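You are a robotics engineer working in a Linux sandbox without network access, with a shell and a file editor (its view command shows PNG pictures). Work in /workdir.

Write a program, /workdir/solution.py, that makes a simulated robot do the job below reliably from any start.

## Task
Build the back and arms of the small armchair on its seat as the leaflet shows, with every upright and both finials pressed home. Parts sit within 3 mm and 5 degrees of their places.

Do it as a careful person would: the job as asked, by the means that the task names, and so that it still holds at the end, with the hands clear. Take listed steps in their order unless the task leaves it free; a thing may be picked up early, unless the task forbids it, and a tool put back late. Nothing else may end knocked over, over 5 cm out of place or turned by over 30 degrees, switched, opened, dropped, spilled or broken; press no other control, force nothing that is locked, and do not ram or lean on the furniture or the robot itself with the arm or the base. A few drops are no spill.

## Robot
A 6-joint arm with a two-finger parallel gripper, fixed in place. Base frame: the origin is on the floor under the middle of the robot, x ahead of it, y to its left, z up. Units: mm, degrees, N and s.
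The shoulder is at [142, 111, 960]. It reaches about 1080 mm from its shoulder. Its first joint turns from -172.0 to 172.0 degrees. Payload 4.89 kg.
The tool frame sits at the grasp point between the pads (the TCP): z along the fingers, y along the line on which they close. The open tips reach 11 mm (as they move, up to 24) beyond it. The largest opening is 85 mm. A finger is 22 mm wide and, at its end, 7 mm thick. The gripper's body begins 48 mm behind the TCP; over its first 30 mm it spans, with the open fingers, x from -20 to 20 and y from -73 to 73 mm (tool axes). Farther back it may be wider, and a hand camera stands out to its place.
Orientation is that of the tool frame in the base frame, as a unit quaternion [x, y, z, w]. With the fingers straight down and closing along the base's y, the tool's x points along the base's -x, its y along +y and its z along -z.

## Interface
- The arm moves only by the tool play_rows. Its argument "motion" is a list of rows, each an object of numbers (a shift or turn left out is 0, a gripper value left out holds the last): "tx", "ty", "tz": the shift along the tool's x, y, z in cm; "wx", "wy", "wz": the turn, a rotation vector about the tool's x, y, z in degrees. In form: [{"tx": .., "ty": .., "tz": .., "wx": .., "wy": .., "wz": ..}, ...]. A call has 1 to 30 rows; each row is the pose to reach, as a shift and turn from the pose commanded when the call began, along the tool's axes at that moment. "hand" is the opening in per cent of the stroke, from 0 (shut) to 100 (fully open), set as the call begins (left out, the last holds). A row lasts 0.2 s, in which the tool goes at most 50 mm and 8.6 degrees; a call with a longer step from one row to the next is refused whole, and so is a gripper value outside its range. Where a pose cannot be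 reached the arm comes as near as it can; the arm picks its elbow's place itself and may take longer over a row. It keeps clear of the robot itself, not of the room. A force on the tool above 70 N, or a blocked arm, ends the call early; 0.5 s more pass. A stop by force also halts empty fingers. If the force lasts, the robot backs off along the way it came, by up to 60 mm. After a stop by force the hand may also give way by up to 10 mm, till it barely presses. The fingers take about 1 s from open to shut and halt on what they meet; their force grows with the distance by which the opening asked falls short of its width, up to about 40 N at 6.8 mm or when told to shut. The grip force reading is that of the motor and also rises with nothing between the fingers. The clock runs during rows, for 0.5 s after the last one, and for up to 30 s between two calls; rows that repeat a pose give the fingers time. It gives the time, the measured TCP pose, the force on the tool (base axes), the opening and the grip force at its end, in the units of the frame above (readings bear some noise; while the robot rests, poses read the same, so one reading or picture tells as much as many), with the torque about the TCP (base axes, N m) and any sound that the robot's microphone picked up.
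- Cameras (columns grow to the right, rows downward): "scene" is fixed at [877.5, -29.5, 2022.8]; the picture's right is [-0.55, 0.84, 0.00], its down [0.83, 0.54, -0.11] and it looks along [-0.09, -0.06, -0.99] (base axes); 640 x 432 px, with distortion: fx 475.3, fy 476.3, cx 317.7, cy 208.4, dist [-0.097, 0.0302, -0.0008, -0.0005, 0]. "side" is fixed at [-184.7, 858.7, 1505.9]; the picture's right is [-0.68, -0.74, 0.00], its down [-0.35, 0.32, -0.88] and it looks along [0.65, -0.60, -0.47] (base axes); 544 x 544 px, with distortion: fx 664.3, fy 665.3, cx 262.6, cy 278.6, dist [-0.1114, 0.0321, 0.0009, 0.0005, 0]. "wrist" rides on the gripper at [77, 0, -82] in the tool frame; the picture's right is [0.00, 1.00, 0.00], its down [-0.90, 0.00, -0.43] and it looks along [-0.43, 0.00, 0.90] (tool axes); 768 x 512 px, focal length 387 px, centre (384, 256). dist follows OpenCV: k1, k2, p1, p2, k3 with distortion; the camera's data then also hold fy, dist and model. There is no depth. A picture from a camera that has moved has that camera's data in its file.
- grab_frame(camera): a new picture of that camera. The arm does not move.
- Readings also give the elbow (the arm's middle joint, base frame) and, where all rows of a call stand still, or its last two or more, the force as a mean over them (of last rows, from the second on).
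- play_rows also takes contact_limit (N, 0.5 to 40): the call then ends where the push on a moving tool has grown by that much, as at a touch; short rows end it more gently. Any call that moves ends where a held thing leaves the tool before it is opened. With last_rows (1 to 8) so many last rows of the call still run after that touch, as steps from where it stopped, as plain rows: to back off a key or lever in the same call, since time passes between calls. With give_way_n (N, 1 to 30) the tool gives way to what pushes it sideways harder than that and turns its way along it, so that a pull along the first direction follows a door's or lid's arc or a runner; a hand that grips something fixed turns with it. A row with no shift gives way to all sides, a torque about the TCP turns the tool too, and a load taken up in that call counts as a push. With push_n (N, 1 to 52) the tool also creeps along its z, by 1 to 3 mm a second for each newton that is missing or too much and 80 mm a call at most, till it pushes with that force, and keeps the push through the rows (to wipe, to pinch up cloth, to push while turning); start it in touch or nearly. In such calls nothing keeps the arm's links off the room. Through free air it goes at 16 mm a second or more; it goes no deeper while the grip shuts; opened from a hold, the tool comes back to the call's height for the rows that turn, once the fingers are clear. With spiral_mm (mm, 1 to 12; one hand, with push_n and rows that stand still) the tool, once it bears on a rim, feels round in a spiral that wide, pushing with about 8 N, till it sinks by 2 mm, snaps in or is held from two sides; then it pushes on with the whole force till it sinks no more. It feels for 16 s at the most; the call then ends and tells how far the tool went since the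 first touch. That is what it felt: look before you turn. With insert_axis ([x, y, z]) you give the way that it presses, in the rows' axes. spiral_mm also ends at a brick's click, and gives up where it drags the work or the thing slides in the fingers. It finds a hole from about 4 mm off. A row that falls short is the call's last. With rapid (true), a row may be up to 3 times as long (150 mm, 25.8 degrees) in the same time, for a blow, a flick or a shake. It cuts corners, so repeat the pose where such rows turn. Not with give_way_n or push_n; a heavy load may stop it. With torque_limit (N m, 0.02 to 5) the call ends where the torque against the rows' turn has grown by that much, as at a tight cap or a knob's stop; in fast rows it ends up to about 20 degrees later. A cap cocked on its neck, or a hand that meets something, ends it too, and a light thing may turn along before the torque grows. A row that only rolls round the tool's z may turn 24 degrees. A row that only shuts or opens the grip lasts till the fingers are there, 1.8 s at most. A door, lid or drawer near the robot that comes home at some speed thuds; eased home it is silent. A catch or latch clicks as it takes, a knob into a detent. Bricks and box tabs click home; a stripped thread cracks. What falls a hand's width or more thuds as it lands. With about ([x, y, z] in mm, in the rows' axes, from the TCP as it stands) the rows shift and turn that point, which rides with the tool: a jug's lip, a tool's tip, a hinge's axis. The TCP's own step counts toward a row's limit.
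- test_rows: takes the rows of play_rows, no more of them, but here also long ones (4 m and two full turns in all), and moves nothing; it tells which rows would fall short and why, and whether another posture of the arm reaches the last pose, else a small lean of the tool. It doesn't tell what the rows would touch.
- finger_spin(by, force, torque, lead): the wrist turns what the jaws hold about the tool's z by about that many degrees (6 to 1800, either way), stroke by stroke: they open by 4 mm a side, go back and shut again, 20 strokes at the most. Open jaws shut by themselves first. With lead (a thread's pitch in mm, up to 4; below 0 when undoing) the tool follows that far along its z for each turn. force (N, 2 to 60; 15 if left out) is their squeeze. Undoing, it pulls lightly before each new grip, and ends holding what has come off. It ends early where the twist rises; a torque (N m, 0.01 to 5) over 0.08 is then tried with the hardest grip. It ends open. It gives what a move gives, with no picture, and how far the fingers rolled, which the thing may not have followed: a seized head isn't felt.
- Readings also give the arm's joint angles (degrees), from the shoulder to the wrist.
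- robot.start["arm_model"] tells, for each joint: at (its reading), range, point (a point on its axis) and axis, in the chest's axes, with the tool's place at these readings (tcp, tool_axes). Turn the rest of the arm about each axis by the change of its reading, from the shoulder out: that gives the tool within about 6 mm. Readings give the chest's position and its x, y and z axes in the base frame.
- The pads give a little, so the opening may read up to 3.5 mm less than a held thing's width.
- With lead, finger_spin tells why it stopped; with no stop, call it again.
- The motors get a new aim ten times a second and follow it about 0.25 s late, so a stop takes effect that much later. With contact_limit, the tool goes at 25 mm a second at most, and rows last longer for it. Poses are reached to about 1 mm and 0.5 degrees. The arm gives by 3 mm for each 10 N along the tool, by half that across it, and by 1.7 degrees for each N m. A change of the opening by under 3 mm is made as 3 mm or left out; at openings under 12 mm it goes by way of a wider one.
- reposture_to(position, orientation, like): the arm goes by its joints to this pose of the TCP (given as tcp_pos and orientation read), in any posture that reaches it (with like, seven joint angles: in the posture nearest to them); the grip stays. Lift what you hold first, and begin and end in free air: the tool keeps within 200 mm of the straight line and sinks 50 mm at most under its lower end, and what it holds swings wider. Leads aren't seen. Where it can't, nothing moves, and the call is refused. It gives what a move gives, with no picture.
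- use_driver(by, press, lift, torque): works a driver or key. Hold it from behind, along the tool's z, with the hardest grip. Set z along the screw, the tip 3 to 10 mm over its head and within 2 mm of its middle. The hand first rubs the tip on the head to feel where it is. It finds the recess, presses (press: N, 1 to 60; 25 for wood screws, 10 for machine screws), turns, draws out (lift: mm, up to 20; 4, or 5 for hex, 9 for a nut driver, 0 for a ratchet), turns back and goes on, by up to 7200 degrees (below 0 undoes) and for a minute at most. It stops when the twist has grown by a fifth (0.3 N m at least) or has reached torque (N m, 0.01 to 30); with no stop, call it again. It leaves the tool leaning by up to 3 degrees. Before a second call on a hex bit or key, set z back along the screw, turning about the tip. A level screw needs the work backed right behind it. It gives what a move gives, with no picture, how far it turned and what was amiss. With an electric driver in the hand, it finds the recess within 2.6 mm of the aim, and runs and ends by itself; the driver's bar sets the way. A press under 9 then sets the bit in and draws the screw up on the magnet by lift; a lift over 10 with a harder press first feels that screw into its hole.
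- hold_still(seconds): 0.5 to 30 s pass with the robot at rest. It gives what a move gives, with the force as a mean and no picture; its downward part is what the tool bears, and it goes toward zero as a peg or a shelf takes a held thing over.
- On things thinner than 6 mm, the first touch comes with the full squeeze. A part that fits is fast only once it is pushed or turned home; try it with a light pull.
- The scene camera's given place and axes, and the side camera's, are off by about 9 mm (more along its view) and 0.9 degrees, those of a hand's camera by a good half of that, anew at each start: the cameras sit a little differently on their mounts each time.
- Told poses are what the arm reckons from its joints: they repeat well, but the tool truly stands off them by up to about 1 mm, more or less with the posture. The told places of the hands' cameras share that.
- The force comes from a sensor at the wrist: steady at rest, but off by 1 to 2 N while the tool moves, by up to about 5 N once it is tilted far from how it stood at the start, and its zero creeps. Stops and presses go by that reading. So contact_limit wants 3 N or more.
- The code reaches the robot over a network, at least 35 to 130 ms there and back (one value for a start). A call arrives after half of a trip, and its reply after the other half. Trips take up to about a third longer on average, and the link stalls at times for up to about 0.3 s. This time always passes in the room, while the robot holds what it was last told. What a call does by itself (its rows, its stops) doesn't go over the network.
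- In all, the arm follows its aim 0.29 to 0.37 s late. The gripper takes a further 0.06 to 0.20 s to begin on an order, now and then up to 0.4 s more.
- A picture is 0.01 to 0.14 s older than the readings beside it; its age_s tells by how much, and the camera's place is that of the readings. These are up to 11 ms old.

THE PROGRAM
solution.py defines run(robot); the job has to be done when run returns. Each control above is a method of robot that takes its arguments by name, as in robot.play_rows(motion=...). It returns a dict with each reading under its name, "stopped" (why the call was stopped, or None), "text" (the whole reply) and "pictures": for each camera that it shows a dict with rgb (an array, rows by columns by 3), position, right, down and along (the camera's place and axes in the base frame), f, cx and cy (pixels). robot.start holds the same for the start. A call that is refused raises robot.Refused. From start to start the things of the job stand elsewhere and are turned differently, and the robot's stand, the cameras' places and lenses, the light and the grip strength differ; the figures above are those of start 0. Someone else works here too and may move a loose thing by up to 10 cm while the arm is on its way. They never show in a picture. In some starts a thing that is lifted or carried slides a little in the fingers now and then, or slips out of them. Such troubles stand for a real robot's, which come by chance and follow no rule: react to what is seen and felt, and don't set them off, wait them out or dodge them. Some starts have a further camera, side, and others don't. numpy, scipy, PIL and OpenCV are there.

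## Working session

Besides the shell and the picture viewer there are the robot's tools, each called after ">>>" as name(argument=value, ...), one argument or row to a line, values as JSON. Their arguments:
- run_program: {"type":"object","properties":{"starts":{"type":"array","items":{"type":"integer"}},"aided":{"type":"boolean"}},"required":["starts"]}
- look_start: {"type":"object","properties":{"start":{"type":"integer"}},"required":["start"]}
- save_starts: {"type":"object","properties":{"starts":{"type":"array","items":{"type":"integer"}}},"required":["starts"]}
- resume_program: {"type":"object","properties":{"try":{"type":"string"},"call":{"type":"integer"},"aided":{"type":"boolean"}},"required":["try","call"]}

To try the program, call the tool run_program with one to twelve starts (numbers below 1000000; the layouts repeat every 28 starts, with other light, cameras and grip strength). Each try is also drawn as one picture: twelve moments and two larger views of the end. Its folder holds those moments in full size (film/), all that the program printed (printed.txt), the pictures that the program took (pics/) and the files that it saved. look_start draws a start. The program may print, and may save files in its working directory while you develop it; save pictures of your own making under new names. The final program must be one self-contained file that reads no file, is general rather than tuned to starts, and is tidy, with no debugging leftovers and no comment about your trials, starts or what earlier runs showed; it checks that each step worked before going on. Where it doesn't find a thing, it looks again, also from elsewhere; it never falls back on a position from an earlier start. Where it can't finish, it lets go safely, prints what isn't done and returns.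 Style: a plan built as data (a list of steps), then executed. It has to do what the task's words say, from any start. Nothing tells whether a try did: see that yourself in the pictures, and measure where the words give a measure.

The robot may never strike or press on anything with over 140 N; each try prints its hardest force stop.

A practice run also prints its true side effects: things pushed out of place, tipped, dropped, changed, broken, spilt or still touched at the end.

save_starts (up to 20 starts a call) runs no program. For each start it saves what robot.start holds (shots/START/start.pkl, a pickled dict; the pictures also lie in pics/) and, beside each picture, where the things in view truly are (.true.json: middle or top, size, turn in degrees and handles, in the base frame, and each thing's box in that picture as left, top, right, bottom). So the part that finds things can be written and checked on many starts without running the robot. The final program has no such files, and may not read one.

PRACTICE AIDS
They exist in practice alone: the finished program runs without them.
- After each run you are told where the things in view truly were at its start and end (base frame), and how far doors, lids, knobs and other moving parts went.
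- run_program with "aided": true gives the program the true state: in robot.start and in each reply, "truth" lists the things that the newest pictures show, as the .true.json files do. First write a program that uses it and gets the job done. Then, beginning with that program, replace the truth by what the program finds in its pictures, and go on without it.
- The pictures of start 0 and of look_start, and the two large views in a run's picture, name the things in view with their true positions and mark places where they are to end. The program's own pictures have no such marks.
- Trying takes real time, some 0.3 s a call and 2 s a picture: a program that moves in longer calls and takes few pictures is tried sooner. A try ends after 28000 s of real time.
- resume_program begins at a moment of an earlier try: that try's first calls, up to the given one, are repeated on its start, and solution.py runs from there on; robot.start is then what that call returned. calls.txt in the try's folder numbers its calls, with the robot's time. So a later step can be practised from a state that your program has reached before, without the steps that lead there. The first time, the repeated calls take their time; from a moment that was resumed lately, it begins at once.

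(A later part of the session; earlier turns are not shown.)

>>> resume_program(
  try="runs/068_start169",
  call=809,
  aided=true,
)

```text
start 169: the program ran to its end; ended at 1589 s after 53 calls; force stops 0; side effects: none; picture: runs/069_start169/film.png
truly, at the start (base frame, mm): chair arm middle [766.0, -422.0, 749.0], turned -92.0 degrees; chair arm middle [838.0, -585.0, 749.0], turned -172.0 degrees; curved crest rail middle [778.0, 379.0, 761.0], turned -14.0 degrees; back post middle [796.0, 220.0, 883.0], turned -99.0 degrees; back post middle [787.0, 165.0, 883.0], turned -99.0 degrees; long spindle middle [741.0, 229.0, 863.0], turned -99.0 degrees; long spindle middle [732.0, 174.0, 863.0], turned -99.0 degrees; long spindle middle [686.0, 238.0, 863.0], turned -99.0 degrees; long spindle middle [677.0, 183.0, 863.0], turned -99.0 degrees; long spindle middle [626.0, 219.0, 863.0], turned -99.0 degrees; arm stump middle [872.0, -264.0, 814.0], turned -75.0 degrees; arm stump middle [887.0, -318.0, 814.0], turned -75.0 degrees; short spindle middle [818.0, -278.0, 814.0], turned -75.0 degrees; short spindle middle [833.0, -332.0, 814.0], turned -75.0 degrees; ball finial middle [764.0, -293.0, 791.0], turned -75.0 degrees; ball finial middle [779.0, -347.0, 791.0], turned -75.0 degrees
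truly, at the end (base frame, mm): chair arm middle [709.0, -170.0, 876.0], turned -90.0 degrees; chair arm middle [710.0, 70.0, 876.0], turned -90.0 degrees; curved crest rail middle [805.0, -50.0, 983.0], turned -91.0 degrees; back post middle [798.0, 70.0, 882.0], turned -150.0 degrees; back post middle [797.0, -170.0, 882.0], turned -74.0 degrees; long spindle middle [814.0, 26.0, 861.0], turned -115.0 degrees; long spindle middle [813.0, -126.0, 862.0], turned -48.0 degrees; long spindle middle [822.0, -12.0, 861.0], turned -122.0 degrees; long spindle middle [821.0, -88.0, 861.0], turned -47.0 degrees; long spindle middle [824.0, -50.0, 861.0], turned -127.0 degrees; arm stump middle [632.0, -170.0, 812.0], turned -93.0 degrees; arm stump middle [633.0, 70.0, 812.0], turned -97.0 degrees; short spindle middle [715.0, -170.0, 812.0], turned -69.0 degrees; short spindle middle [716.0, 70.0, 812.0], turned -44.0 degrees; ball finial middle [764.0, -293.0, 791.0], turned -75.0 degrees; ball finial middle [779.0, -347.0, 791.0], turned -75.0 degrees
                                                                                                                                                                                                                                                                                                                                                                                
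.                                                                                                                                                                                                                                                                                                                                                                                                                                                                                                                                                                                                                                                                                                                            
.                                                                                                                                                                                                                                                                                                                                                                                                                                                                                                                                                                                                                                                                                                                            
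.                                                                                                                                                                                                                                                                                                                                                                                                                                                                                                                                                                                                                                                                                                                            
calls 862 real 291 cpu 7
```

```bash
cd /workdir && grep -v '^\.' runs/069_start169/printed.txt | cut -c1-200 | head -70
```

```text
[809] === step 15 put on crest rail t=0
[811] fit#0 post_top back post moved [-1.4  0.6  0.   0.   0.   0. ] share 1.00 yaw 0.0 true-fit [ 2.1 -1.   0.3] yaw -74.0 tilt 0
[813] fit#1 post_top back post moved [-1.8  0.7  0.   0.   0.   0. ] share 1.00 yaw 0.0 true-fit [ 3.  -1.2  0.3] yaw -150.0 tilt 0
[815] fit#2 locate 1.00 0.08 crest rail moved [-0.6  0.4  0.2  0.   0.   0.2] share 1.00 yaw 76.2 true-fit [ 1.3 -0.6 -0.2] yaw -14.0 tilt 0
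[815] holes 0.95 1.02 0.98 1.00 0.92 eye [-171.7   92.6  297. ] 
[816]    set_gap<grasp<take {'hand': 37.6} [718.9 307.6 993.4] F [-1.6  1.  -1.6] M0.26 gap 31.9 0.0   
[818] fit#3 confirm crest rail moved [ 0.2 -0.3  0.   0.   0.  -0. ] share 1.00 yaw 76.2 true-fit [ 1.  -0.7 -0.2] yaw -14.0 tilt 0
[822] fit#4 confirm crest rail moved [ 0.4 -0.5  0.   0.   0.  -0. ] share 1.00 yaw 76.2 true-fit [ 0.4 -1.  -0.2] yaw -14.0 tilt 0
[823]    set_gap<grasp<take {'hand': 0.0} [781.1 397.3 775.7] F [-0.6  0.8 -0.3] M0.04 gap 20.9 32.5   
[824]    shift<lift<take {'contact_limit': 6} [780.6 397.1 820.7] F [-1.1  0.2 -2.8] M0.11 gap 20.9 32.3   
[830] fit#5 see_in_hand 1.00 crest rail moved [ 0.5 -0.2  0.  -0.3  0.   0.1] share 1.00 yaw 0.4 true-fit [-0.8 -1.3  0.2] yaw -90.0 tilt 0
[832]    shift<slip_over<thread {'contact_limit': 5} [ 820.8  -50.1 1053.7] F [-0.5  0.5 -1.3] M0.13 gap 20.9 32.9   
[835]    shift<slip_over<thread {'contact_limit': 5} [ 821.2  -50.  1037.4] F [-1.4  0.2 -2.2] M0.25 gap 20.9 32.8   
[836] fit#6 see_in_hand 0.88 crest rail moved [-0.1 -1.1  0.1 -1.9  0.2  0.7] share 0.88 yaw 1.0 true-fit [-0.6 -1.1  0. ] yaw -90.0 tilt 3
[838] level 41.5
[842]    shift<lower<thread {'contact_limit': 5} [ 822.7  -50.5 1006. ] F [-0.5  0.3 -4.1] M0.24 gap 20.9 33.2 stopped in row 26: touch  
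[843] fit#7 see_in_hand 0.86 crest rail moved [ 0.1 -0.3  0.1 -0.6  0.1  0.1] share 0.86 yaw 0.2 true-fit [-0.3 -0.6 -0.5] yaw -91.0 tilt 2
[844] level 10.3
[848]    shift<lower<thread {'contact_limit': 5} [824.6 -49.9 998.7] F [-0.8  0.1  0.3] M0.11 gap 20.9 32.8 stopped in row 12: touch  
[849] fit#8 see_in_hand 0.98 crest rail moved [ 0.1 -0.4  0.1 -1.4  0.1 -0.2] share 0.98 yaw -0.2 true-fit [-0.4 -0.4 -1.2] yaw -91.0 tilt 0
[852] level 5.3
[856]    set_gap<let_go<lower {'hand': 37.6} [ 822.4  -50.1 1004.4] F [-1.3  0.6 -1.2] M0.19 gap 32.4 0.0   
[861] fit#9 threaded 0.94,0.96@-0.2 0.93,0.96@0.0 0.70,0.26@11.7 top 0.4 crest rail moved [-0.5  0.2 -0.2 -0.1 -0.8 -0.5] share 0.96 yaw -0.3 true-fit [ 0.8 -0.6 -0.2] yaw -91.0 tilt 1
calls 862 real 291 cpu 7
```

```bash
cd /workdir; wc -l dev/p[1-4]*.py; cat dev/p4_job.py
```

```text
  302 dev/p1_geometry.py
  337 dev/p2_vision.py
  275 dev/p3_motion.py
  971 dev/p4_job.py
 1885 total
# ---------------------------------------------------------------- choosing grips

APPROACH = 75
LIFT = 45
HOVER = 30


@dataclass(frozen=True, eq=False)
class Grip:
    """A way to hold a part, in the part's frame.

    pose: the tool; hinge: the pads' middle, y along the closing line; cost: how little it is liked.
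    With a roll, the hand comes in leaning sideways and the part tips to suit as the fingers shut.
    """
    pose: np.ndarray
    hinge: np.ndarray
    width: float
    cost: float = 0.0
    roll: float = 0.0

    @property
    def opening(self):
        return round(self.width + 12 + abs(self.roll) / 2)

    @property
    def entry(self):
        return self.hinge @ frame(roll=self.roll) @ inverse(self.hinge) @ self.pose


def tips_at(point, yaw, lean, gap):
    """The tool pose that has the lowest edge of the finger tips at a point."""
    return tool_pose(point, yaw, lean) @ frame(-11 * np.sign(lean), 0, -tip_reach(gap))


def tip_grip(shape, x, y, z, yaw, lean, width, cost, roll=0):
    """A grip on a board with the finger tips, which come down to the height z; the pads bear evenly around x, y."""
    angle, depth = np.radians(abs(lean)), shape.height - z
    ahead = min(22 * np.cos(angle), depth / np.tan(angle)) if lean else 0
    behind = min(37 * np.sin(angle), depth * np.tan(angle))
    edge = moved(frame(x, y, z, yaw), (np.sign(lean) * (behind - ahead) / 2, 0, 0))
    return Grip(tips_at(edge, yaw, lean, width), frame(x, y, z + 10, yaw), width, cost, roll)


def standing_grip(shape, station, lean, setback, cost):
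    """A grip on a turning that stands upright, at some height on it."""
    width = 2 * shape.radius(station + np.arange(-14, 15)).max()
    return Grip(backed(tool_pose(station * UP, 0, lean), setback), frame(z=station), width, cost)


def lying_grips(shape, makeshift):
    """Ways to hold a turning that lies on its side; leaning toward its foot lets the hand stand it up."""
    if makeshift:
        ways = product(shape.held_at + np.arange(-42, 170, 21), (0, 180), range(-45, 46, 15))
    else:
        ways = product([shape.held_at], [0], (-45, -55))
    for station, yaw, lean in ways:
        if 15 < station < shape.height - 10:
            pose = tips_at((moved(shape.flat, station * UP)[0], 0, 2.5), yaw, lean, 2 * shape.radius(station))
            yield Grip(inverse(shape.flat) @ pose, frame(z=station), 2 * shape.radius(station),
                       abs(station - shape.held_at) / 15 + abs(lean) / 15)


def rail_grips(makeshift, lying):
    """Ways to hold the rail. One that lies on its side is scooped up where it curves off the table."""
    leans = range(-45, 31 if makeshift else 16, 15)
    if lying and makeshift:
        for rest, y, yaw, lean in product(CREST_RAIL.rests[1:], (0, -30, 30), (-90, 90), leans):
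            section = moved(rest, Board.solid(rail_outline(np.array([y])), CREST_RAIL.height))
            point, width = (*section.mean(axis=0)[:2], section[:, 2].max() - 15), np.ptp(section[:, 0])
            yield Grip(inverse(rest) @ tips_at(point, yaw, lean, width), inverse(rest) @ frame(*point, yaw), width,
                       abs(y) / 10 + abs(lean) / 15)
        return
    if lying:
        ways = product((0, -30, 30, -120, 120), (-45, 45))
    else:
        ways = product(range(-90, 91, 30), (0, -8, 8, -16, 16)) if makeshift else product(range(-40, 41, 10), [0])
    for (y, roll), side, lean in product(ways, (-90, 90), leans):
        yield tip_grip(CREST_RAIL, bow(y), y, 12, side + np.degrees(np.arctan(y / 277)), lean, 20.5,
                       abs(y) / 10 + abs(lean) / 15 + abs(roll) / 5, roll)


def edge_grips():
    """Ways to hold an arm that lies on its edge: across its thickness."""
    for rest, x, yaw, lean in product(CHAIR_ARM.rests[2:], range(-70, 71, 35), (0, 180), range(-45, 46, 15)):
        yield Grip(inverse(rest) @ tips_at((x, 0, 18), yaw, lean, CHAIR_ARM.height),
                   inverse(rest) @ frame(x, 0, 26, yaw), CHAIR_ARM.height, abs(x) / 15 + abs(lean) / 15)


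@lru_cache(maxsize=None)
def grips(shape, makeshift=False, lying=False):
    """Ways to hold a part, best first; makeshift ones only serve to bring it nearer."""
    if shape is CREST_RAIL:
        found = rail_grips(makeshift, lying)
    elif lying:
        found = edge_grips() if shape is CHAIR_ARM else lying_grips(shape, makeshift)
    elif shape is CHAIR_ARM and makeshift:
        found = [tip_grip(shape, x, 0, 3, yaw, lean, 33 - x * 0.046, abs(x + 95) / 15 + abs(lean) / 15)
                 for x, yaw, lean in product(range(-170, 0, 25), (0, 180), range(-45, 46, 15))]
    elif shape is CHAIR_ARM:  # near enough to its front end for the camera to see that
        found = [tip_grip(shape, x, 0, 3, 0, lean, 33 - x * 0.046, abs(x + 115) / 10 + abs(lean) / 15)
                 for x, lean in product((-115, -128, -145), (-15, 0, 10, 20, 30))]
    elif shape is FINIAL:
        found = [standing_grip(shape, shape.held_at, lean, 13, abs(lean - 30) / 5) for lean in (30, 20, 40)]
    else:
        found = [standing_grip(shape, shape.held_at + higher, 45, 11, higher / 12) for higher in (0, 20, 40)]
    return sorted(found, key=lambda grip: grip.cost)


def roomiest(relief, place, tool, opening, lift, spins=False):
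    """A part's pose, spun about its upright axis if it may be, and the room that this leaves the hand."""
    def leeway(pose):
        way_in = [backed(pose @ tool, APPROACH * share) for share in (0, 1 / 3, 2 / 3, 1)]
        return relief.leeway([raised(pose @ tool, lift), *way_in], hand_points(opening))

    poses = [place]
    if spins and place[2, 2] > 0.9:
        poses = [frame(*place[:3, 3], bearing(place[:3, 3]) + turn) for turn in sorted(range(-75, 76, 5), key=abs)]
    return max(((pose, leeway(pose)) for pose in poses), key=lambda pair: pair[1])


def choose_grip(relief, options, source, target, lift, spins=False):
    """The best grip that works at both places, with the part's poses there, or None."""
    best, best_cost = None, np.inf
    for grip in options:
        if grip.cost - 2 < best_cost:
            start, room = roomiest(relief, source, grip.entry, grip.opening, LIFT, spins)
            end, more_room = roomiest(relief, target, grip.pose, grip.opening, lift, spins) if room else (None, 0)
            cost = grip.cost - min(room, more_room) / 6
            if more_room and cost < best_cost:
                best, best_cost = (grip, start, end), cost
    return best


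def usable(relief, options, place, lift=LIFT, spins=False):
    """The grips that work at a place."""
    return [grip for grip in options if roomiest(relief, place, grip.entry, grip.opening, lift, spins)[1]]


def touches(part):
    """Tool poses and openings that put the finger tips on a part: on a board's top, or astride a turning."""
    shape, leans = part.shape, (0, 15, 30, 45, 55)
    if isinstance(shape, Turning) and part.lying:
        heading = np.degrees(np.arctan2(*part.pose[1::-1, 2]))
        stations = sorted(range(12, int(shape.height) - 8, 14), key=lambda z: -shape.radius(z))
        for z, turn, lean in product(stations, (0, 180), leans):
            gap = round(1.6 * shape.radius(z))
            yield tips_at(moved(part.pose, z * UP) + 0.4 * gap * UP, heading + turn, lean, gap), gap
    else:
        middle = moved(part.pose, shape.centre)
        top = middle - Relief(0, [part]).room(middle[None], 6) * UP
        yield from ((tips_at(top, bearing(top), lean, 14), 14) for lean in leans)


def strokes(part, relief):
    """Clear ways to draw a part: toward the base, or a lying turning also along its length."""
    shape, middle = part.shape, moved(part.pose, part.shape.centre)
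    for length, turn in product((55, 25), (0, -30, 30, -60, 60, -90, 90)):
        way = moved(frame(yaw=bearing(middle) + turn), (-length, 0, 0))
        if all(relief.room(moved(part.pose, shape.points) + share * way, 15 * share) > -1 for share in (0.3, 0.6, 1)):
            yield way
    if isinstance(shape, Turning) and part.lying:
        heights = np.arange(4, shape.height, 6)
        underside = moved(part.pose, np.outer(heights, UP)) - np.outer(shape.radius(heights), UP)
        along = unit(part.pose[:3, 2] * [1, 1, 0])
        for way in np.outer((-70, -35, 70, 35), along * np.sign(along @ (middle - BASE_AXIS))):
            if all(relief.room(underside + share * way, 0) > -4 for share in (0.3, 0.6, 1)):
                yield way


# ---------------------------------------------------------------- finding things

MIDWAY = tool_pose((450, 0, 1130), 0, 0)
PARKING = [tool_pose((250, y, 1130), np.sign(y) * 60, 0) for y in (-450, 450)]
LEAST_SHARE = {SEAT: 0.6, TALL_RACK: 0.6, SHORT_RACK: 0.6, CHAIR_ARM: 0.6, LEAFLET: 0.05}
SEAT_VIEWS = ((75, 5, 290), (0, 0, 290), (-75, 5, 290), (-30, 35, 260), (10, 45, 230))


class Bench:
    """The robot and what it knows of the table."""

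    def __init__(self, robot):
        self.robot, self.hand = robot, Hand(robot)
        self.mount = self.scene_error = np.eye(4)
        self.table, self.table_top = TABLE_HEIGHT, None
        self.chair, self.leaflet = Thing(SEAT), Thing(LEAFLET)
        self.racks = [stocked_rack(shape) for shape in STOCK]
        self.loose = [Thing(shape) for shape in (CHAIR_ARM, CHAIR_ARM, CREST_RAIL)]

    def relief(self, *ignored, planned=()):
        standing = [self.chair, *self.racks, self.leaflet, *self.loose, *planned]
        things = [thing for base in standing for thing in (base, *base.load)]
        return Relief(self.table, [thing for thing in things if thing not in ignored])

    def hand_with_load(self):
        return np.vstack([hand_points(round(self.hand.gap))]
                         + [moved(part.pose, part.shape.points) for part in self.hand.load])

    def way_to(self, goal):
        corners = route(self.hand.place, goal, self.relief(), self.hand_with_load())
        if corners is None:
            raise Trouble("there is no free way for the hand")
        return corners

    def travel(self, goal):
        for corner in self.way_to(goal)[1:]:
            self.hand.glide(frame(*corner) @ FINGERS_DOWN)
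        self.hand.tare()

    def look(self, last_row=FINGER_ROW):
        view = View(self.robot.grab_frame(camera="wrist")["pictures"]["wrist"], last_row)
        view.pose = view.told @ self.mount
        return view

    def look_at(self, points, yaw, lean, distance):
        """A picture of the points from the free pose nearest to the wanted one."""
        relief, middle = self.relief(), (points.min(axis=0) + points.max(axis=0)) / 2
        changes = product((0, -20, 20, -45, 45, -70, 70), (0, 10, -10, 20, -20, 30), (0, 40, 80, 140, 220))
        for turn, tilt, farther in sorted(changes, key=lambda change: np.abs(change) @ [1 / 3, 1, 1 / 4]):
            pose = viewing_pose(middle, yaw + turn, lean + tilt, distance + farther)
            if in_sight(pose, points) and relief.allows(pose, self.hand_with_load(), 30):
                self.travel(pose)
                return self.look()
        raise Trouble("there is no free place to look from")

    def overviews(self):
        """Pictures of the table: from the fixed camera with the arm drawn aside, then from the wrist."""
        for parking in sorted(PARKING, key=lambda pose: norm(pose - self.hand.place)):
            self.travel(MIDWAY)
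            self.travel(parking)
            view = View(self.robot.grab_frame(camera="scene")["pictures"]["scene"])
            view.pose = self.scene_error @ view.told
            self.table_top = table_top(view)
            yield view
        for x, y in product((700, 880), (-500, -250, 0, 250, 500)):
            point = np.array([[x, y, self.table]])
            yield self.look_at(point, bearing(point[0]), 10, 520)

    def surveys(self, sought):
        """Where each overview shows wood that the things other than the sought ones don't account for."""
        for view in self.overviews():
            survey = Survey(view, *self.table_top)
            for thing in (self.chair, *self.racks, *self.loose):
                if thing not in sought:
                    survey.discount(thing)
            yield survey

    def take_stock(self, sought):
        """Finds these things roughly, wherever they are on the table; each is sought among what the others leave."""
        sought, surveys = list(sought), []
        for survey in self.surveys(sought):
            surveys.append(survey)
            while sought:
                pose, share = max((survey.find(sought[0]) for survey in surveys), key=lambda match: match[1])
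                if share < LEAST_SHARE.get(sought[0].shape, 0.38):
                    break
                thing = sought.pop(0)
                thing.pose = pose
                for survey in surveys:
                    survey.discount(thing)
            else:
                return
        raise Trouble(f"the {sought[0].shape.name} isn't to be seen")

    def survey(self, _):
        """Finds all things, and calibrates the cameras on the seat."""
        self.hand.glide(raised(self.hand.place, max(0, MIDWAY[2, 3] - self.hand.place[2, 3])))
        things = [self.chair, *self.racks, self.leaflet, *self.loose]
        self.take_stock(things)
        rough, middle = self.chair.pose, [(-70, 0, SEAT.height)]
        views = [self.look_at(moved(rough, middle), bearing(rough[:3, 3]), 10, 330)]
        seat = match_holes(views[0], rough[:3, 3], self.table)
        if seat is None:
            raise Trouble("the seat's holes aren't to be seen")
        correction = frame(*(seat - rough)[:2, 3])
        self.scene_error = correction @ self.scene_error
        self.table_top[0].shift(correction)
        for thing in things:
            thing.pose = correction @ thing.pose
        self.chair.pose = seat
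        for turn, lean, distance in SEAT_VIEWS:
            views.append(self.look_at(moved(seat, middle), bearing(seat[:3, 3]) + turn, lean, distance))
        for _ in range(2):
            mount, seat, error = calibrate(views, seat)
        if error > 0.6:
            raise Trouble("the wrist camera can't be calibrated")
        self.mount, self.chair.pose, self.table = mount, seat, seat[2, 3]

    def candidates(self, thing, view):
        """Poses near its own that a thing may have in a picture, each with its share and whether it is propped."""
        shape, centre = thing.shape, moved(thing.pose, thing.shape.centre)
        others = [other for other in (self.chair, *self.racks) if other is not thing]
        chart = Chart.around(centre, 330, 2.0, self.table)
        wood = chart.lay_out(view, view.woodness())
        for other in others:
            wood *= 1 - chart.shadow(other.pieces(), other.pose, view.eye)
        wood += marks_on_seat(view, chart, self.chair)
        ground = Relief(self.table, others + [part for part in self.loose if part is not thing])
        yaws = coordinates(thing.pose @ inverse(thing.rest))[3] + np.arange(-15, 16, 3)
< truncated lines 305-649 >
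...3])

    def hop(self, goal):
        """Moves the held turning a short way; returns whether it then sits in the fingers as before."""
        hand, part, gap = self.hand, self.held, self.hand.gap
        try:
            hand.glide(goal, **({"contact_limit": 8} if goal[2, 3] < hand.place[2, 3] - 3 else {}))
        except Trouble:
            return False
        return abs(hand.gap - gap) < 1 and (part.shape is FINIAL or fit_contour(
            self.look(), part.shape, part.place, UPRIGHT_PLAY[0], 10, about=self.pads)[1] > 0.6)

    def carry(self, step, home):
        """Carries a turning to its viewpoint in short hops, as one that slides down drags its foot.

        Returns its pose at home, spun anew if it has slid.
        """
        hand, part = self.hand, self.held
        for attempt in range(6):
            self.see_in_hand()
            if attempt:
                home, room = roomiest(self.relief(), home, inverse(part.pose), self.grip.opening, step.lift, True)
                if not room:
                    break
            corners = self.way_to(self.viewpoint(step, home))
            if all(self.hop(stop) for leg in zip(corners, corners[1:]) for stop in between(*leg, 40, 15)):
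                return home
            hand.set_gap(0)
            if hand.gap < 3 or not hand.lift(LIFT):
                break
        raise Trouble(f"the {part.shape.name} doesn't stay in the fingers")

    def touch_off(self, home):
        """Finds the height of the held upright's foot by a touch on the seat beside its hole."""
        beside = raised(home @ frame(-18), HOLE_DEPTH)
        self.bring(raised(beside, 15))
        if self.hand.shift(-30 * UP, 1.2, limit=4):
            raise Trouble(f"the {self.held.shape.name} doesn't touch the seat")
        self.note_touch(beside[2, 3])

    def feel_down(self, level, depth, limit=5):
        """Lowers the held part until it bears; returns how far above the level it then is."""
        hand = self.hand
        for goal, pace in ((level + depth - 7, 1.2), (level - 6, 1.5)):
            way = goal - self.held.place[2, 3]
            if way < 0 and not hand.shift(way * UP, pace, limit):
                break
        if hand.gap < 3:
            raise Trouble(f"the {self.held.shape.name} has slipped out")
        return self.held.place[2, 3] - level

    def enter(self, step, home):
        """Feels the held part into its joint, as far as it goes without force."""
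        hand, level = self.hand, home[2, 3]
        home = self.carry(step, home)
        for attempt in range(4):
            felt_slide = self.slide
            if attempt:
                hand.shift((level + step.lift - self.held.place[2, 3]) * UP, 3)
                hand.settle(self.viewpoint(step, home))
            view = self.see_in_hand(felt=attempt > 0)
            if step.shape is FINIAL and self.slide > 5:
                raise Trouble("the finial has slid in the fingers")
            drift = abs(self.slide - felt_slide) if attempt else norm(self.pads - self.grip.hinge)
            if step.is_upright and drift > 2.5:
                self.touch_off(home)
                continue
            aim = frame(*self.see_hole(view, step.shape, home)) @ home if step.is_upright else home
            self.bring(raised(aim, step.depth + 8))
            hand.tare()
            for poke in POKES:
                if poke.any():
                    hand.shift(4 * UP, 2)
                    hand.shift((moved(aim, poke) - self.held.place[:3, 3]) * [1, 1, 0], 2)
                left = self.feel_down(level, step.depth)
                if step.slack <= left < step.depth - 1:  # on the chamfer, which guides it in
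                    left = self.feel_down(level, step.depth, 9)
                if left < step.slack:
                    return
                if left > step.depth + 1.5:
                    self.note_touch(level + step.depth)
                if left > step.depth + 1.5 or left > step.depth - 9 and not attempt:
                    break
        raise Trouble(f"the {step.shape.name} doesn't go into its place")

    def level_out(self, points):
        """Turns the held board level about the highest of these points, lest it wedge; returns that point's height."""
        self.see_in_hand()
        x, y, _, yaw, *_ = coordinates(self.held.place)
        height = moved(self.held.place, points)[:, 2].max()
        self.bring(frame(x, y, height + 1, yaw))
        return height

    def slip_over(self, step, home, tops):
        """Slips the held board's holes over the posts' tops, one after the other; returns the height it is then at."""
        span = tops[-1] - tops[0]
        slant = frame(yaw=np.degrees(np.arctan2(-span[0], span[1])), roll=2.5) if span.any() else frame(
            yaw=coordinates(home)[3])
        self.travel(self.viewpoint(step, home))
        self.see_in_hand()
        if self.slide > 5:
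            raise Trouble(f"the {step.shape.name} has slid in the fingers")
        for poke in POKES:
            for top, hole in zip(tops, step.holes):
                self.bring(frame(*top + poke + 5 * UP) @ slant @ frame(*-hole))
                if not self.hand.shift(-(15 if top is tops[-1] else 10) * UP, 1.2, limit=5):
                    break
            height = self.level_out(step.holes)
            if height < top[2] - 5:
                return height
        raise Trouble(f"the {step.shape.name} doesn't go over the posts")

    def lower(self, step, home, height):
        """Lowers the held board along the posts in stages, feels it onto the other uprights and lets it go.

        One that stops a little short wherever it is tried may be home after all, and have slid in the fingers.
        """
        level, pokes, stops = home[2, 3], cycle(POKES), 0
        poke = next(pokes)
        for _ in range(12):
            self.bring(frame(*poke[:2], height - level) @ home)
            free = self.hand.shift(-min(45, height - level + 6) * UP, 1.5, limit=5)
            height = self.level_out(step.shape.rim)
            stops += not free
            if height - level < step.slack + 8 * (stops > len(POKES)):
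                with suppress(Trouble):
                    self.bring(raised(home, height + 1 - level))
                return self.let_go(step.place, self.chair)
            if not free:
                poke, height = next(pokes), height + 4
        raise Trouble(f"the {step.shape.name} doesn't go onto the uprights")

    def see_threaded(self, step, home):
        """Where a board on the posts is: a look from above shows its place, and one aslant its height."""
        points, heading = moved(home, step.shape.points), bearing(home[:3, 3])
        looks = [(self.look_at(points, heading, 0, 260), [1, 1, 0, 0, 0, 1.5]),
                 (self.look_at(points, heading + 60 * np.sign(step.place[1, 3]), 40, 260), [0.3, 0.3, 2, 0.5, 1, 0])]

        def fit(pose):
            shares = []
            for view, spread in 2 * looks:
                pose, share = fit_contour(view, step.shape, pose, spread, 8)
                shares.append(share)
            return np.mean(shares[2:]), pose

        share, pose = max((fit(raised(home, rise)) for rise in (0, 6, 12)), key=lambda fit: fit[0])
        if share < 0.5:
            raise Trouble(f"the {step.shape.name} doesn't show in its place")
        return pose

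    def tamp(self, part):
        """Presses a part home from above with the shut fingers."""
        hand, top = self.hand, moved(part.place, part.shape.height * UP)
        tools = [backed(tool_pose(top, bearing(top), lean), tip_reach(0)) @ frame(y=3.5) for lean in (0, 10, 20, 30)]
        tool = next((tool for tool in tools if reachable(raised(tool, LIFT))), tools[-1])
        hand.set_gap(0)
        self.travel(raised(tool, LIFT))
        if hand.shift(-(LIFT + 7) * UP, 1.5, limit=5):
            self.lose(part)
            raise Trouble(f"the {part.shape.name} has fallen from its place")
        was_home = hand.place[2, 3] < tool[2, 3] + 1
        snapped = hand.press(35, ROCKING)
        hand.shift(LIFT * UP, 8)
        if not (snapped or was_home):
            raise Trouble(f"the {part.shape.name} can't be pressed home")

    def fitted(self, step):
        return next((part for part in self.chair.load if part.pose is step.place), None)

    # ------------------------------------------------------------ the steps

    def lay_ready(self, _):
        """Moves the boards that the uprights would put out of reach."""
        uprights = [Thing(step.shape, self.chair.place @ step.place) for step in PLAN if step.is_upright]
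        stock = [part for rack in self.racks for part in rack.load]
        for thing in (*self.racks, *self.loose):
            self.find(thing)
        for board in list(self.loose):
            step = next(step for step in PLAN if step.shape is board.shape)
            later = self.relief(board, *stock, planned=uprights)
            proper = usable(later, grips(board.shape), self.chair.place @ step.place, step.lift)
            if not usable(later, proper, board.pose):
                self.move_aside(board, proper, later)

    def press_in(self, step):
        """Takes an upright or a finial and presses it home."""
        snapped = False
        if not self.fitted(step):
            self.enter(step, self.fetch(step))
            snapped = self.hand.press(30)
            self.let_go(step.place, self.chair)
        if not snapped:
            self.tamp(self.fitted(step))

    def thread(self, step):
        """Threads a board over the posts and lowers it onto the uprights."""
        home = self.chair.place @ step.place
        if not self.fitted(step):
            tops = [self.find_post(place) for place in moved(raised(home, step.depth), step.holes)]
            self.fetch(step)
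            self.lower(step, home, self.slip_over(step, home, tops))
        for retaken in range(3):
            pose = self.see_threaded(step, home)
            height = moved(pose, step.shape.rim)[:, 2].max()
            if height - home[2, 3] < 4.5 and (retaken or norm(moved(pose - home, step.shape.centre)[:2]) < 2.2):
                return
            self.grasp(self.fitted(step), self.grip, pose)
            self.lower(step, home, height + 4)
        raise Trouble(f"the {step.shape.name} stays above its place")

    # ------------------------------------------------------------ when a step fails

    def set_back(self):
        """Puts the held part down on the table, where it can be taken anew."""
        hand, part, relief = self.hand, self.held, self.relief()
        lying = isinstance(part.shape, Turning) and (part.shape is not FINIAL or part.lying)
        rest = part.shape.flat if lying else part.rest
        start = hand.place
        if not hand.lift(max(40 - relief.room(moved(part.place, part.shape.points), 12), 1)):
            hand.glide(start)
            self.let_go(part.place)
            raise DeadEnd(f"the {part.shape.name} is stuck")
        for spot in self.free_spots(part, rest):
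            tool = raised(spot @ raised(self.grip.pose, self.slide), 20)
            if relief.leeway([tool, raised(tool, LIFT), backed(tool, APPROACH)], hand_points(self.grip.opening)) > 9:
                return self.put_down(spot)
        raise Trouble(f"there is no room to put the {part.shape.name} down")

    def free_hand(self):
        """Leaves the hand empty and clear of everything."""
        hand = self.hand
        if hand.load:
            hand.set_gap(0)
            if hand.gap > 3:
                with suppress(Trouble):
                    self.see_in_hand()
                return self.set_back()
            self.lose(self.held)
        if not self.relief().allows(hand.place, self.hand_with_load(), 3):
            hand.set_gap(hand.gap + 10)
            hand.glide(backed(hand.place, APPROACH), 20)

    def carry_out(self, step):
        for attempt in range(6):
            try:
                if attempt:
                    self.free_hand()
                    if step.action is not Workshop.survey:
                        self.take_stock(self.racks + [part for part in self.loose if isinstance(part.shape, Board)])
                return step.action(self, step)
            except Trouble as trouble:
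                reason = trouble
        raise DeadEnd(reason)

    def withdraw(self):
        """Ends with the hand empty and drawn back; a part that can't be put aside is lowered where it is."""
        with suppress(Trouble, DeadEnd):
            self.free_hand()
        try:
            if self.hand.load:
                self.hand.shift((self.table - self.hand.place[2, 3]) * UP, 3, limit=5)
                self.let_go(self.held.place)
            self.travel(min(PARKING, key=lambda pose: norm(pose - self.hand.place)))
        except Trouble as trouble:
            print(f"The arm isn't drawn back, as {trouble}.")


# ---------------------------------------------------------------- the plan

@dataclass(frozen=True, eq=False)
class Step:
    """One step of the job.

    place: the part's pose on the seat; depth: the length of its way in; slack: how much of that may be left
    when it first bears; holes: where the posts pass through it.
    """
    name: str
    action: object
    shape: object = None
    place: np.ndarray = None
    depth: float = 0.0
    slack: float = 0.0
    holes: np.ndarray = None

    @property
    def is_upright(self):
        return self.depth == HOLE_DEPTH

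    @property
    def lift(self):
        """How far above its place the part is brought in."""
        return self.depth + (HOVER if self.is_upright else 14 if isinstance(self.shape, Board) else 20)


def upright(shape, x, y):
    return Step(f"press in {shape.name}", Workshop.press_in, shape, frame(x, y, FOOT), HOLE_DEPTH, 12.7)


def board(shape, y, level, posts):
    holes = np.array([(0.0, post - y, 0) for post in posts])
    return Step(f"put on {shape.name}", Workshop.thread, shape, frame(0, y, level), POST_TOP - level, 6, holes)


def finial(y):
    return Step("press on finial", Workshop.press_in, FINIAL, frame(0, y, FINIAL_LEVEL), POST_TOP - FINIAL_LEVEL, 7)


PLAN = [
    Step("find the parts", Workshop.survey),
    Step("lay the boards ready", Workshop.lay_ready),
    *(upright(LONG_SPINDLE, bow(y), y) for y in sorted(SPINDLE_ROW, key=abs)),
    *(upright(BACK_POST, 0, y) for y in SIDES),
    *(upright(SHORT_SPINDLE, ARM_ROW[0], y) for y in SIDES),
    *(upright(ARM_STUMP, ARM_ROW[1], y) for y in SIDES),
    *(board(CHAIR_ARM, y, ARM_LEVEL, [y]) for y in SIDES),
    board(CREST_RAIL, 0, RAIL_LEVEL, SIDES),
    *(finial(y) for y in SIDES),
]


def run(robot):
    shop, steps = Workshop(robot), list(PLAN)
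    try:
        while steps:
            shop.carry_out(steps[0])
            steps.pop(0)
    except DeadEnd as reason:
        print(f"Stopped, as {reason}. Not done: {', '.join(step.name for step in steps)}.")
    shop.withdraw()
```

```bash
cd /workdir; cat dev/p3_motion.py
```

```text
# ---------------------------------------------------------------- moving

BASE_AXIS = np.array([60.0, 0.0, 960.0])
ARM_LENGTH, WRIST_OFFSET, WRIST_LINK, TOOL_LENGTH = 817.0, 134.0, 99.7, 241.7
CAMERA = np.array([77.0, 0.0, -82.0])
SIGHT = unit(np.array([-0.16, 0.0, 1.0]))
STROKE = 85.0
CLEARANCE = 24


def tool_pose(point, yaw, lean):
    """The fingers at a point, leaning toward a heading, with the camera behind them."""
    return frame(*point, yaw, lean) @ FINGERS_DOWN


def backed(pose, distance):
    return pose @ frame(z=-distance)


def advanced(pose, distance):
    """A tool pose shifted level along its heading."""
    return frame(*moved(frame(yaw=coordinates(pose @ FINGERS_DOWN)[3]), (distance, 0, 0))) @ pose


def bearing(point):
    return np.degrees(np.arctan2(point[1] - BASE_AXIS[1], point[0] - BASE_AXIS[0]))


def viewing_pose(target, yaw, lean, distance):
    """The tool pose that has the target in the middle of the picture's free part."""
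    return tool_pose(target, yaw, lean) @ frame(*-(CAMERA + distance * SIGHT))


def in_sight(pose, points):
    """Whether the wrist camera shows all points clear of the fingers from this tool pose."""
    x, y, z = (moved(inverse(pose), points) - CAMERA).T
    return np.all((x < 0.09 * z) & (x > -0.52 * z) & (np.abs(y) < 0.85 * z))


def posture(pose):
    """The arm at this tool pose: spare reach, first joint, wrist bend, last joint, wrist housings."""
    axis = pose[:3, 2]
    wrist = pose[:3, 3] - TOOL_LENGTH * axis - BASE_AXIS
    swing = np.arctan2(wrist[1], wrist[0]) - np.arcsin(min(WRIST_OFFSET / norm(wrist[:2]), 1))
    left = np.array([-np.sin(swing), np.cos(swing), 0])
    out = unit(np.cross(axis, left))
    housings = wrist - WRIST_LINK * out - np.outer([0, 0.5, 1], WRIST_OFFSET * left)
    roll = -np.degrees(np.arctan2(-out @ pose[:3, 1], -out @ pose[:3, 0]))
    return (ARM_LENGTH - norm(housings[2]), np.degrees(swing), np.degrees(np.arccos(left @ axis)), roll,
            np.vstack([housings, wrist - WRIST_LINK / 2 * out, wrist]) + BASE_AXIS)


def reachable(pose, spare=5):
    slack, _, bend, roll, _ = posture(pose)
    return spare < slack < 600 and abs(bend - 90) < 73 - spare and abs(roll) < 169 - spare


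def block(low, high):
    axes = [np.linspace(a, b, int(np.ceil((b - a) / 9)) + 1) for a, b in zip(low, high)]
    return np.stack(np.meshgrid(*axes), axis=-1).reshape(-1, 3)


def tip_reach(gap):
    """How far the finger tips stand out beyond the TCP."""
    return 24 - 13 * (gap / STROKE) ** 2


@lru_cache(maxsize=None)
def hand_points(gap):
    """Points all over the gripper and its camera, in the tool frame."""
    tip, half = tip_reach(gap), gap / 2
    stations = np.array([(tip, 11, half + 7.5), (tip - 20, 11, half + 8), (tip - 36, 12, half + 16),
                         (tip - 46, 14, half + 31), (tip - 57, 19, half + 35),
                         (-58 - gap / 4, 19, 62 + gap / 8), (-98, 19, 62 + gap / 8)])
    levels = np.arange(tip, -98, -4)
    depths, widths = (np.interp(-levels, -stations[:, 0], column) for column in stations.T[1:])
    finger = np.vstack([block((-depth, half, z), (depth, width, z)) for z, depth, width in zip(levels, depths, widths)])
    body = np.vstack([at_height(arc(0, 0, 40, count=20), z) for z in range(-95, -250, -12)])
    return np.vstack([finger, finger * [1, -1, 1], body,
                      block((-56, -18, -125), (-32, 18, -76)), block((40, -14, -122), (98, 14, -80))])


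class Relief:
    """The height of everything on the table, for keeping the hand clear."""

    def __init__(self, table, things):
        self.chart = Chart(TABLE_AREA, 3.0)
        self.table = table
        self.heights = np.full(self.chart.shape, table, np.float32)
        pieces = [moved(thing.place, piece) for thing in things for piece in thing.shape.pieces]
        for piece in sorted(pieces, key=lambda piece: piece[:, 2].max()):
            self.chart.paint(self.heights, piece, piece[:, 2].max())
        self.widened = {}

    def room(self, points, margin):
        """The least height of the points over anything within the margin around them."""
        if margin not in self.widened:
            self.widened[margin] = self.chart.grown(self.heights, margin)
        return (points[:, 2] - self.widened[margin][self.chart.cells(points)]).min()

    def bedded(self, shape, pose, margin):
        """A part's pose, tipped lengthwise and raised until it rests on whatever lies within the margin under it."""
        x, y, _ = pose[:3, np.argmax(np.ptp(shape.points, axis=0))]
        pivot = frame(*moved(pose, shape.balance), np.degrees(np.arctan2(y, x)))
        tipped = (pivot @ frame(lean=lean) @ inverse(pivot) @ pose for lean in np.arange(-30, 30.1, 0.5))
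        return min((raised(pose, -self.room(moved(pose, shape.points), margin)) for pose in tipped),
                   key=lambda pose: moved(pose, shape.balance)[2])

    def allows(self, pose, points, margin, over=None, spare=5):
        """Whether the arm reaches this pose with these points of the tool frame and its wrist clear."""
        return (reachable(pose, spare) and self.room(posture(pose)[4], 70) > 70
                and self.room(moved(pose, points), margin) > (margin if over is None else over))

    def leeway(self, poses, points):
        """The widest margin that the hand has at all these poses, or 0."""
        fitting = takewhile(lambda margin: all(self.allows(pose, points, margin, 2) for pose in poses), (3, 6, 9, 12))
        return max(fitting, default=0)


def hand_coordinates(pose):
    """Coordinates of a tool pose, with the yaw counted the way the last joint can turn to it."""
    values = coordinates(pose @ FINGERS_DOWN)
    _, swing, _, roll, _ = posture(pose)
    values[3] = swing - roll + wrapped(values[3] - swing + roll)
    return values


def between(a, b, step, turn, eased=False):
    """Tool poses on the line between two sets of hand coordinates."""
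    count = max(norm(b[:3] - a[:3]) / step, np.abs(b[3:] - a[3:]).sum() / turn)
    count = int(count * (1.6 if eased else 1)) + 1 + eased
    shares = np.arange(1, count + 1) / count
    if eased:
        shares = (1 - np.cos(np.pi * shares)) / 2
    return [frame(*(a + share * (b - a))) @ FINGERS_DOWN for share in shares]


def route(start, goal, relief, points):
    """Corners of a free way, or None: straight, or else up, drawn in toward the base as need be, and down."""
    a, b = hand_coordinates(start), hand_coordinates(goal)
    known = {}

    def free(first, last, margin=CLEARANCE):
        key = (*first, *last, margin)
        if key not in known:
            known[key] = all(relief.allows(pose, points, margin, spare=1) for pose in between(first, last, 9, 3))
        return known[key]

    def ways_out(end, height):
        for pull in (0, 60, 120, 200, 280):
            top = end - np.r_[pull * unit(end[:2] - BASE_AXIS[:2]), min(end[2] - height, 0), 0, 0, 0]
            for share in (1, 0.5, 0) if pull else (1,):
                corner = np.r_[end[:2], end[2] + share * (top[2] - end[2]), end[3:]]
                if free(top, top) and free(end, corner, 2) and free(corner, top, 2):
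                    yield pull, [corner, top]
                    break

    if free(a, b):
        return [a, b]
    for height in relief.table + np.arange(90, 500, 25):
        pairs = [(pull_a + pull_b, [a, *out, *back[::-1], b])
                 for pull_a, out in ways_out(a, height) for pull_b, back in ways_out(b, height)]
        for _, corners in sorted(pairs, key=lambda pair: pair[0]):
            if free(corners[2], corners[3]):
                return corners
    return None


class Hand:
    """The gripper, moved relative to its measured pose."""

    def __init__(self, robot):
        self.robot, self.reading = robot, robot.start
        self.heard = ""
        self.load = []
        self.free_force = np.zeros(3)

    @property
    def place(self):
        pose = frame(*self.reading["tcp_pos"])
        pose[:3, :3] = Rotation.from_quat(self.reading["orientation"]).as_matrix()
        return pose

    @property
    def gap(self):
        return self.reading["finger_gap"]

    @property
    def force(self):
        return np.array(self.reading.get("mean force", self.reading["contact_force"]))

    @property
    def push(self):
        return self.force - self.free_force

    def tare(self):
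        """Takes the present force as that of free air, and listens afresh."""
        self.free_force, self.heard = self.force, ""

    def play(self, steps, **options):
        """Plays shifts and turns in the tool's axes; returns whether they ran to their end."""
        names = ("tx", "ty", "tz", "wx", "wy", "wz")
        rows = [dict(zip(names, map(float, step / [10, 10, 10, 1, 1, 1]))) for step in np.array(steps)]
        try:
            self.reading = self.robot.play_rows(motion=rows, **options)
        except self.robot.Refused as refusal:
            raise Trouble(f"a move was refused ({refusal})") from refusal
        self.heard += str(self.reading.get("heard", ""))
        return not self.reading["stopped"]

    def glide(self, goal, step=40, **options):
        """Moves straight through free air."""
        poses = between(hand_coordinates(self.place), hand_coordinates(goal), step, 7, eased=True)
        for first in range(0, len(poses), 28):
            steps = [difference(self.place, pose) for pose in poses[first:first + 28]]
            if not self.play(steps + steps[-1:] * 2, **options):
                raise Trouble(f"the hand was {self.reading['stopped']}")
        if norm(self.place[:3, 3] - goal[:3, 3]) > 12:
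            raise Trouble("the hand fell short of its goal")

    def settle(self, goal):
        """Glides gently to the goal and trims off what error is left."""
        for _ in range(3):
            self.glide(goal, 12, contact_limit=8)
            error = difference(self.place, goal)
            if norm(error[:3]) < 0.7 and norm(error[3:]) < 0.3:
                return

    def shift(self, way, step, limit=None):
        """Moves by a vector in base axes; returns False where the push against it grew by the limit."""
        count = int(norm(way) / step) + 1
        local = np.r_[way @ self.place[:3, :3], 0, 0, 0] / count
        before = self.force
        for done in range(0, count, 27):
            steps = [local * (k + 1) for k in range(min(27, count - done))]
            if not self.play(steps + steps[-1:] * 3, **({"contact_limit": limit} if limit else {})):
                return False
            if limit and (before - self.force) @ unit(way) > limit - 1:
                return False
        return True

    def lift(self, height):
        """Moves up; returns False where something holds the hand down or the load leaves it."""
        level = self.place[2, 3] + height
        for _ in range(8):
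            if self.shift((level - self.place[2, 3]) * UP, 3, limit=6):
                return True
            if self.push[2] < -5 or "left the tool" in str(self.reading["stopped"]):
                break
        return False

    def press(self, most, rocking=()):
        """Pushes down ever harder, then rocks by these shifts, until a joint snaps; returns whether it did."""
        pushes = [0, 0]
        for _ in range(14):
            pushes.append(self.push[2])
            sliding = 10 < pushes[-1] < pushes[-3] + 1 or pushes[-1] < max(pushes) - 12
            if "snap" in self.heard or pushes[-1] > most or sliding:
                break
            self.shift(-2.5 * UP, 1)
        for way in rocking:
            if "snap" not in self.heard and self.push[2] > 10:
                self.shift(way, 1)
        self.relax()
        return "snap" in self.heard

    def relax(self):
        """Gives way until the force is back at its value in free air."""
        for _ in range(4):
            if norm(self.push) < 3.5:
                return
            self.shift(self.push * [0.2, 0.2, 0.4], 3)

    def set_gap(self, gap):
        self.play(np.zeros((7, 6)), hand=float(min(100, 100 * gap / STROKE)))
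```

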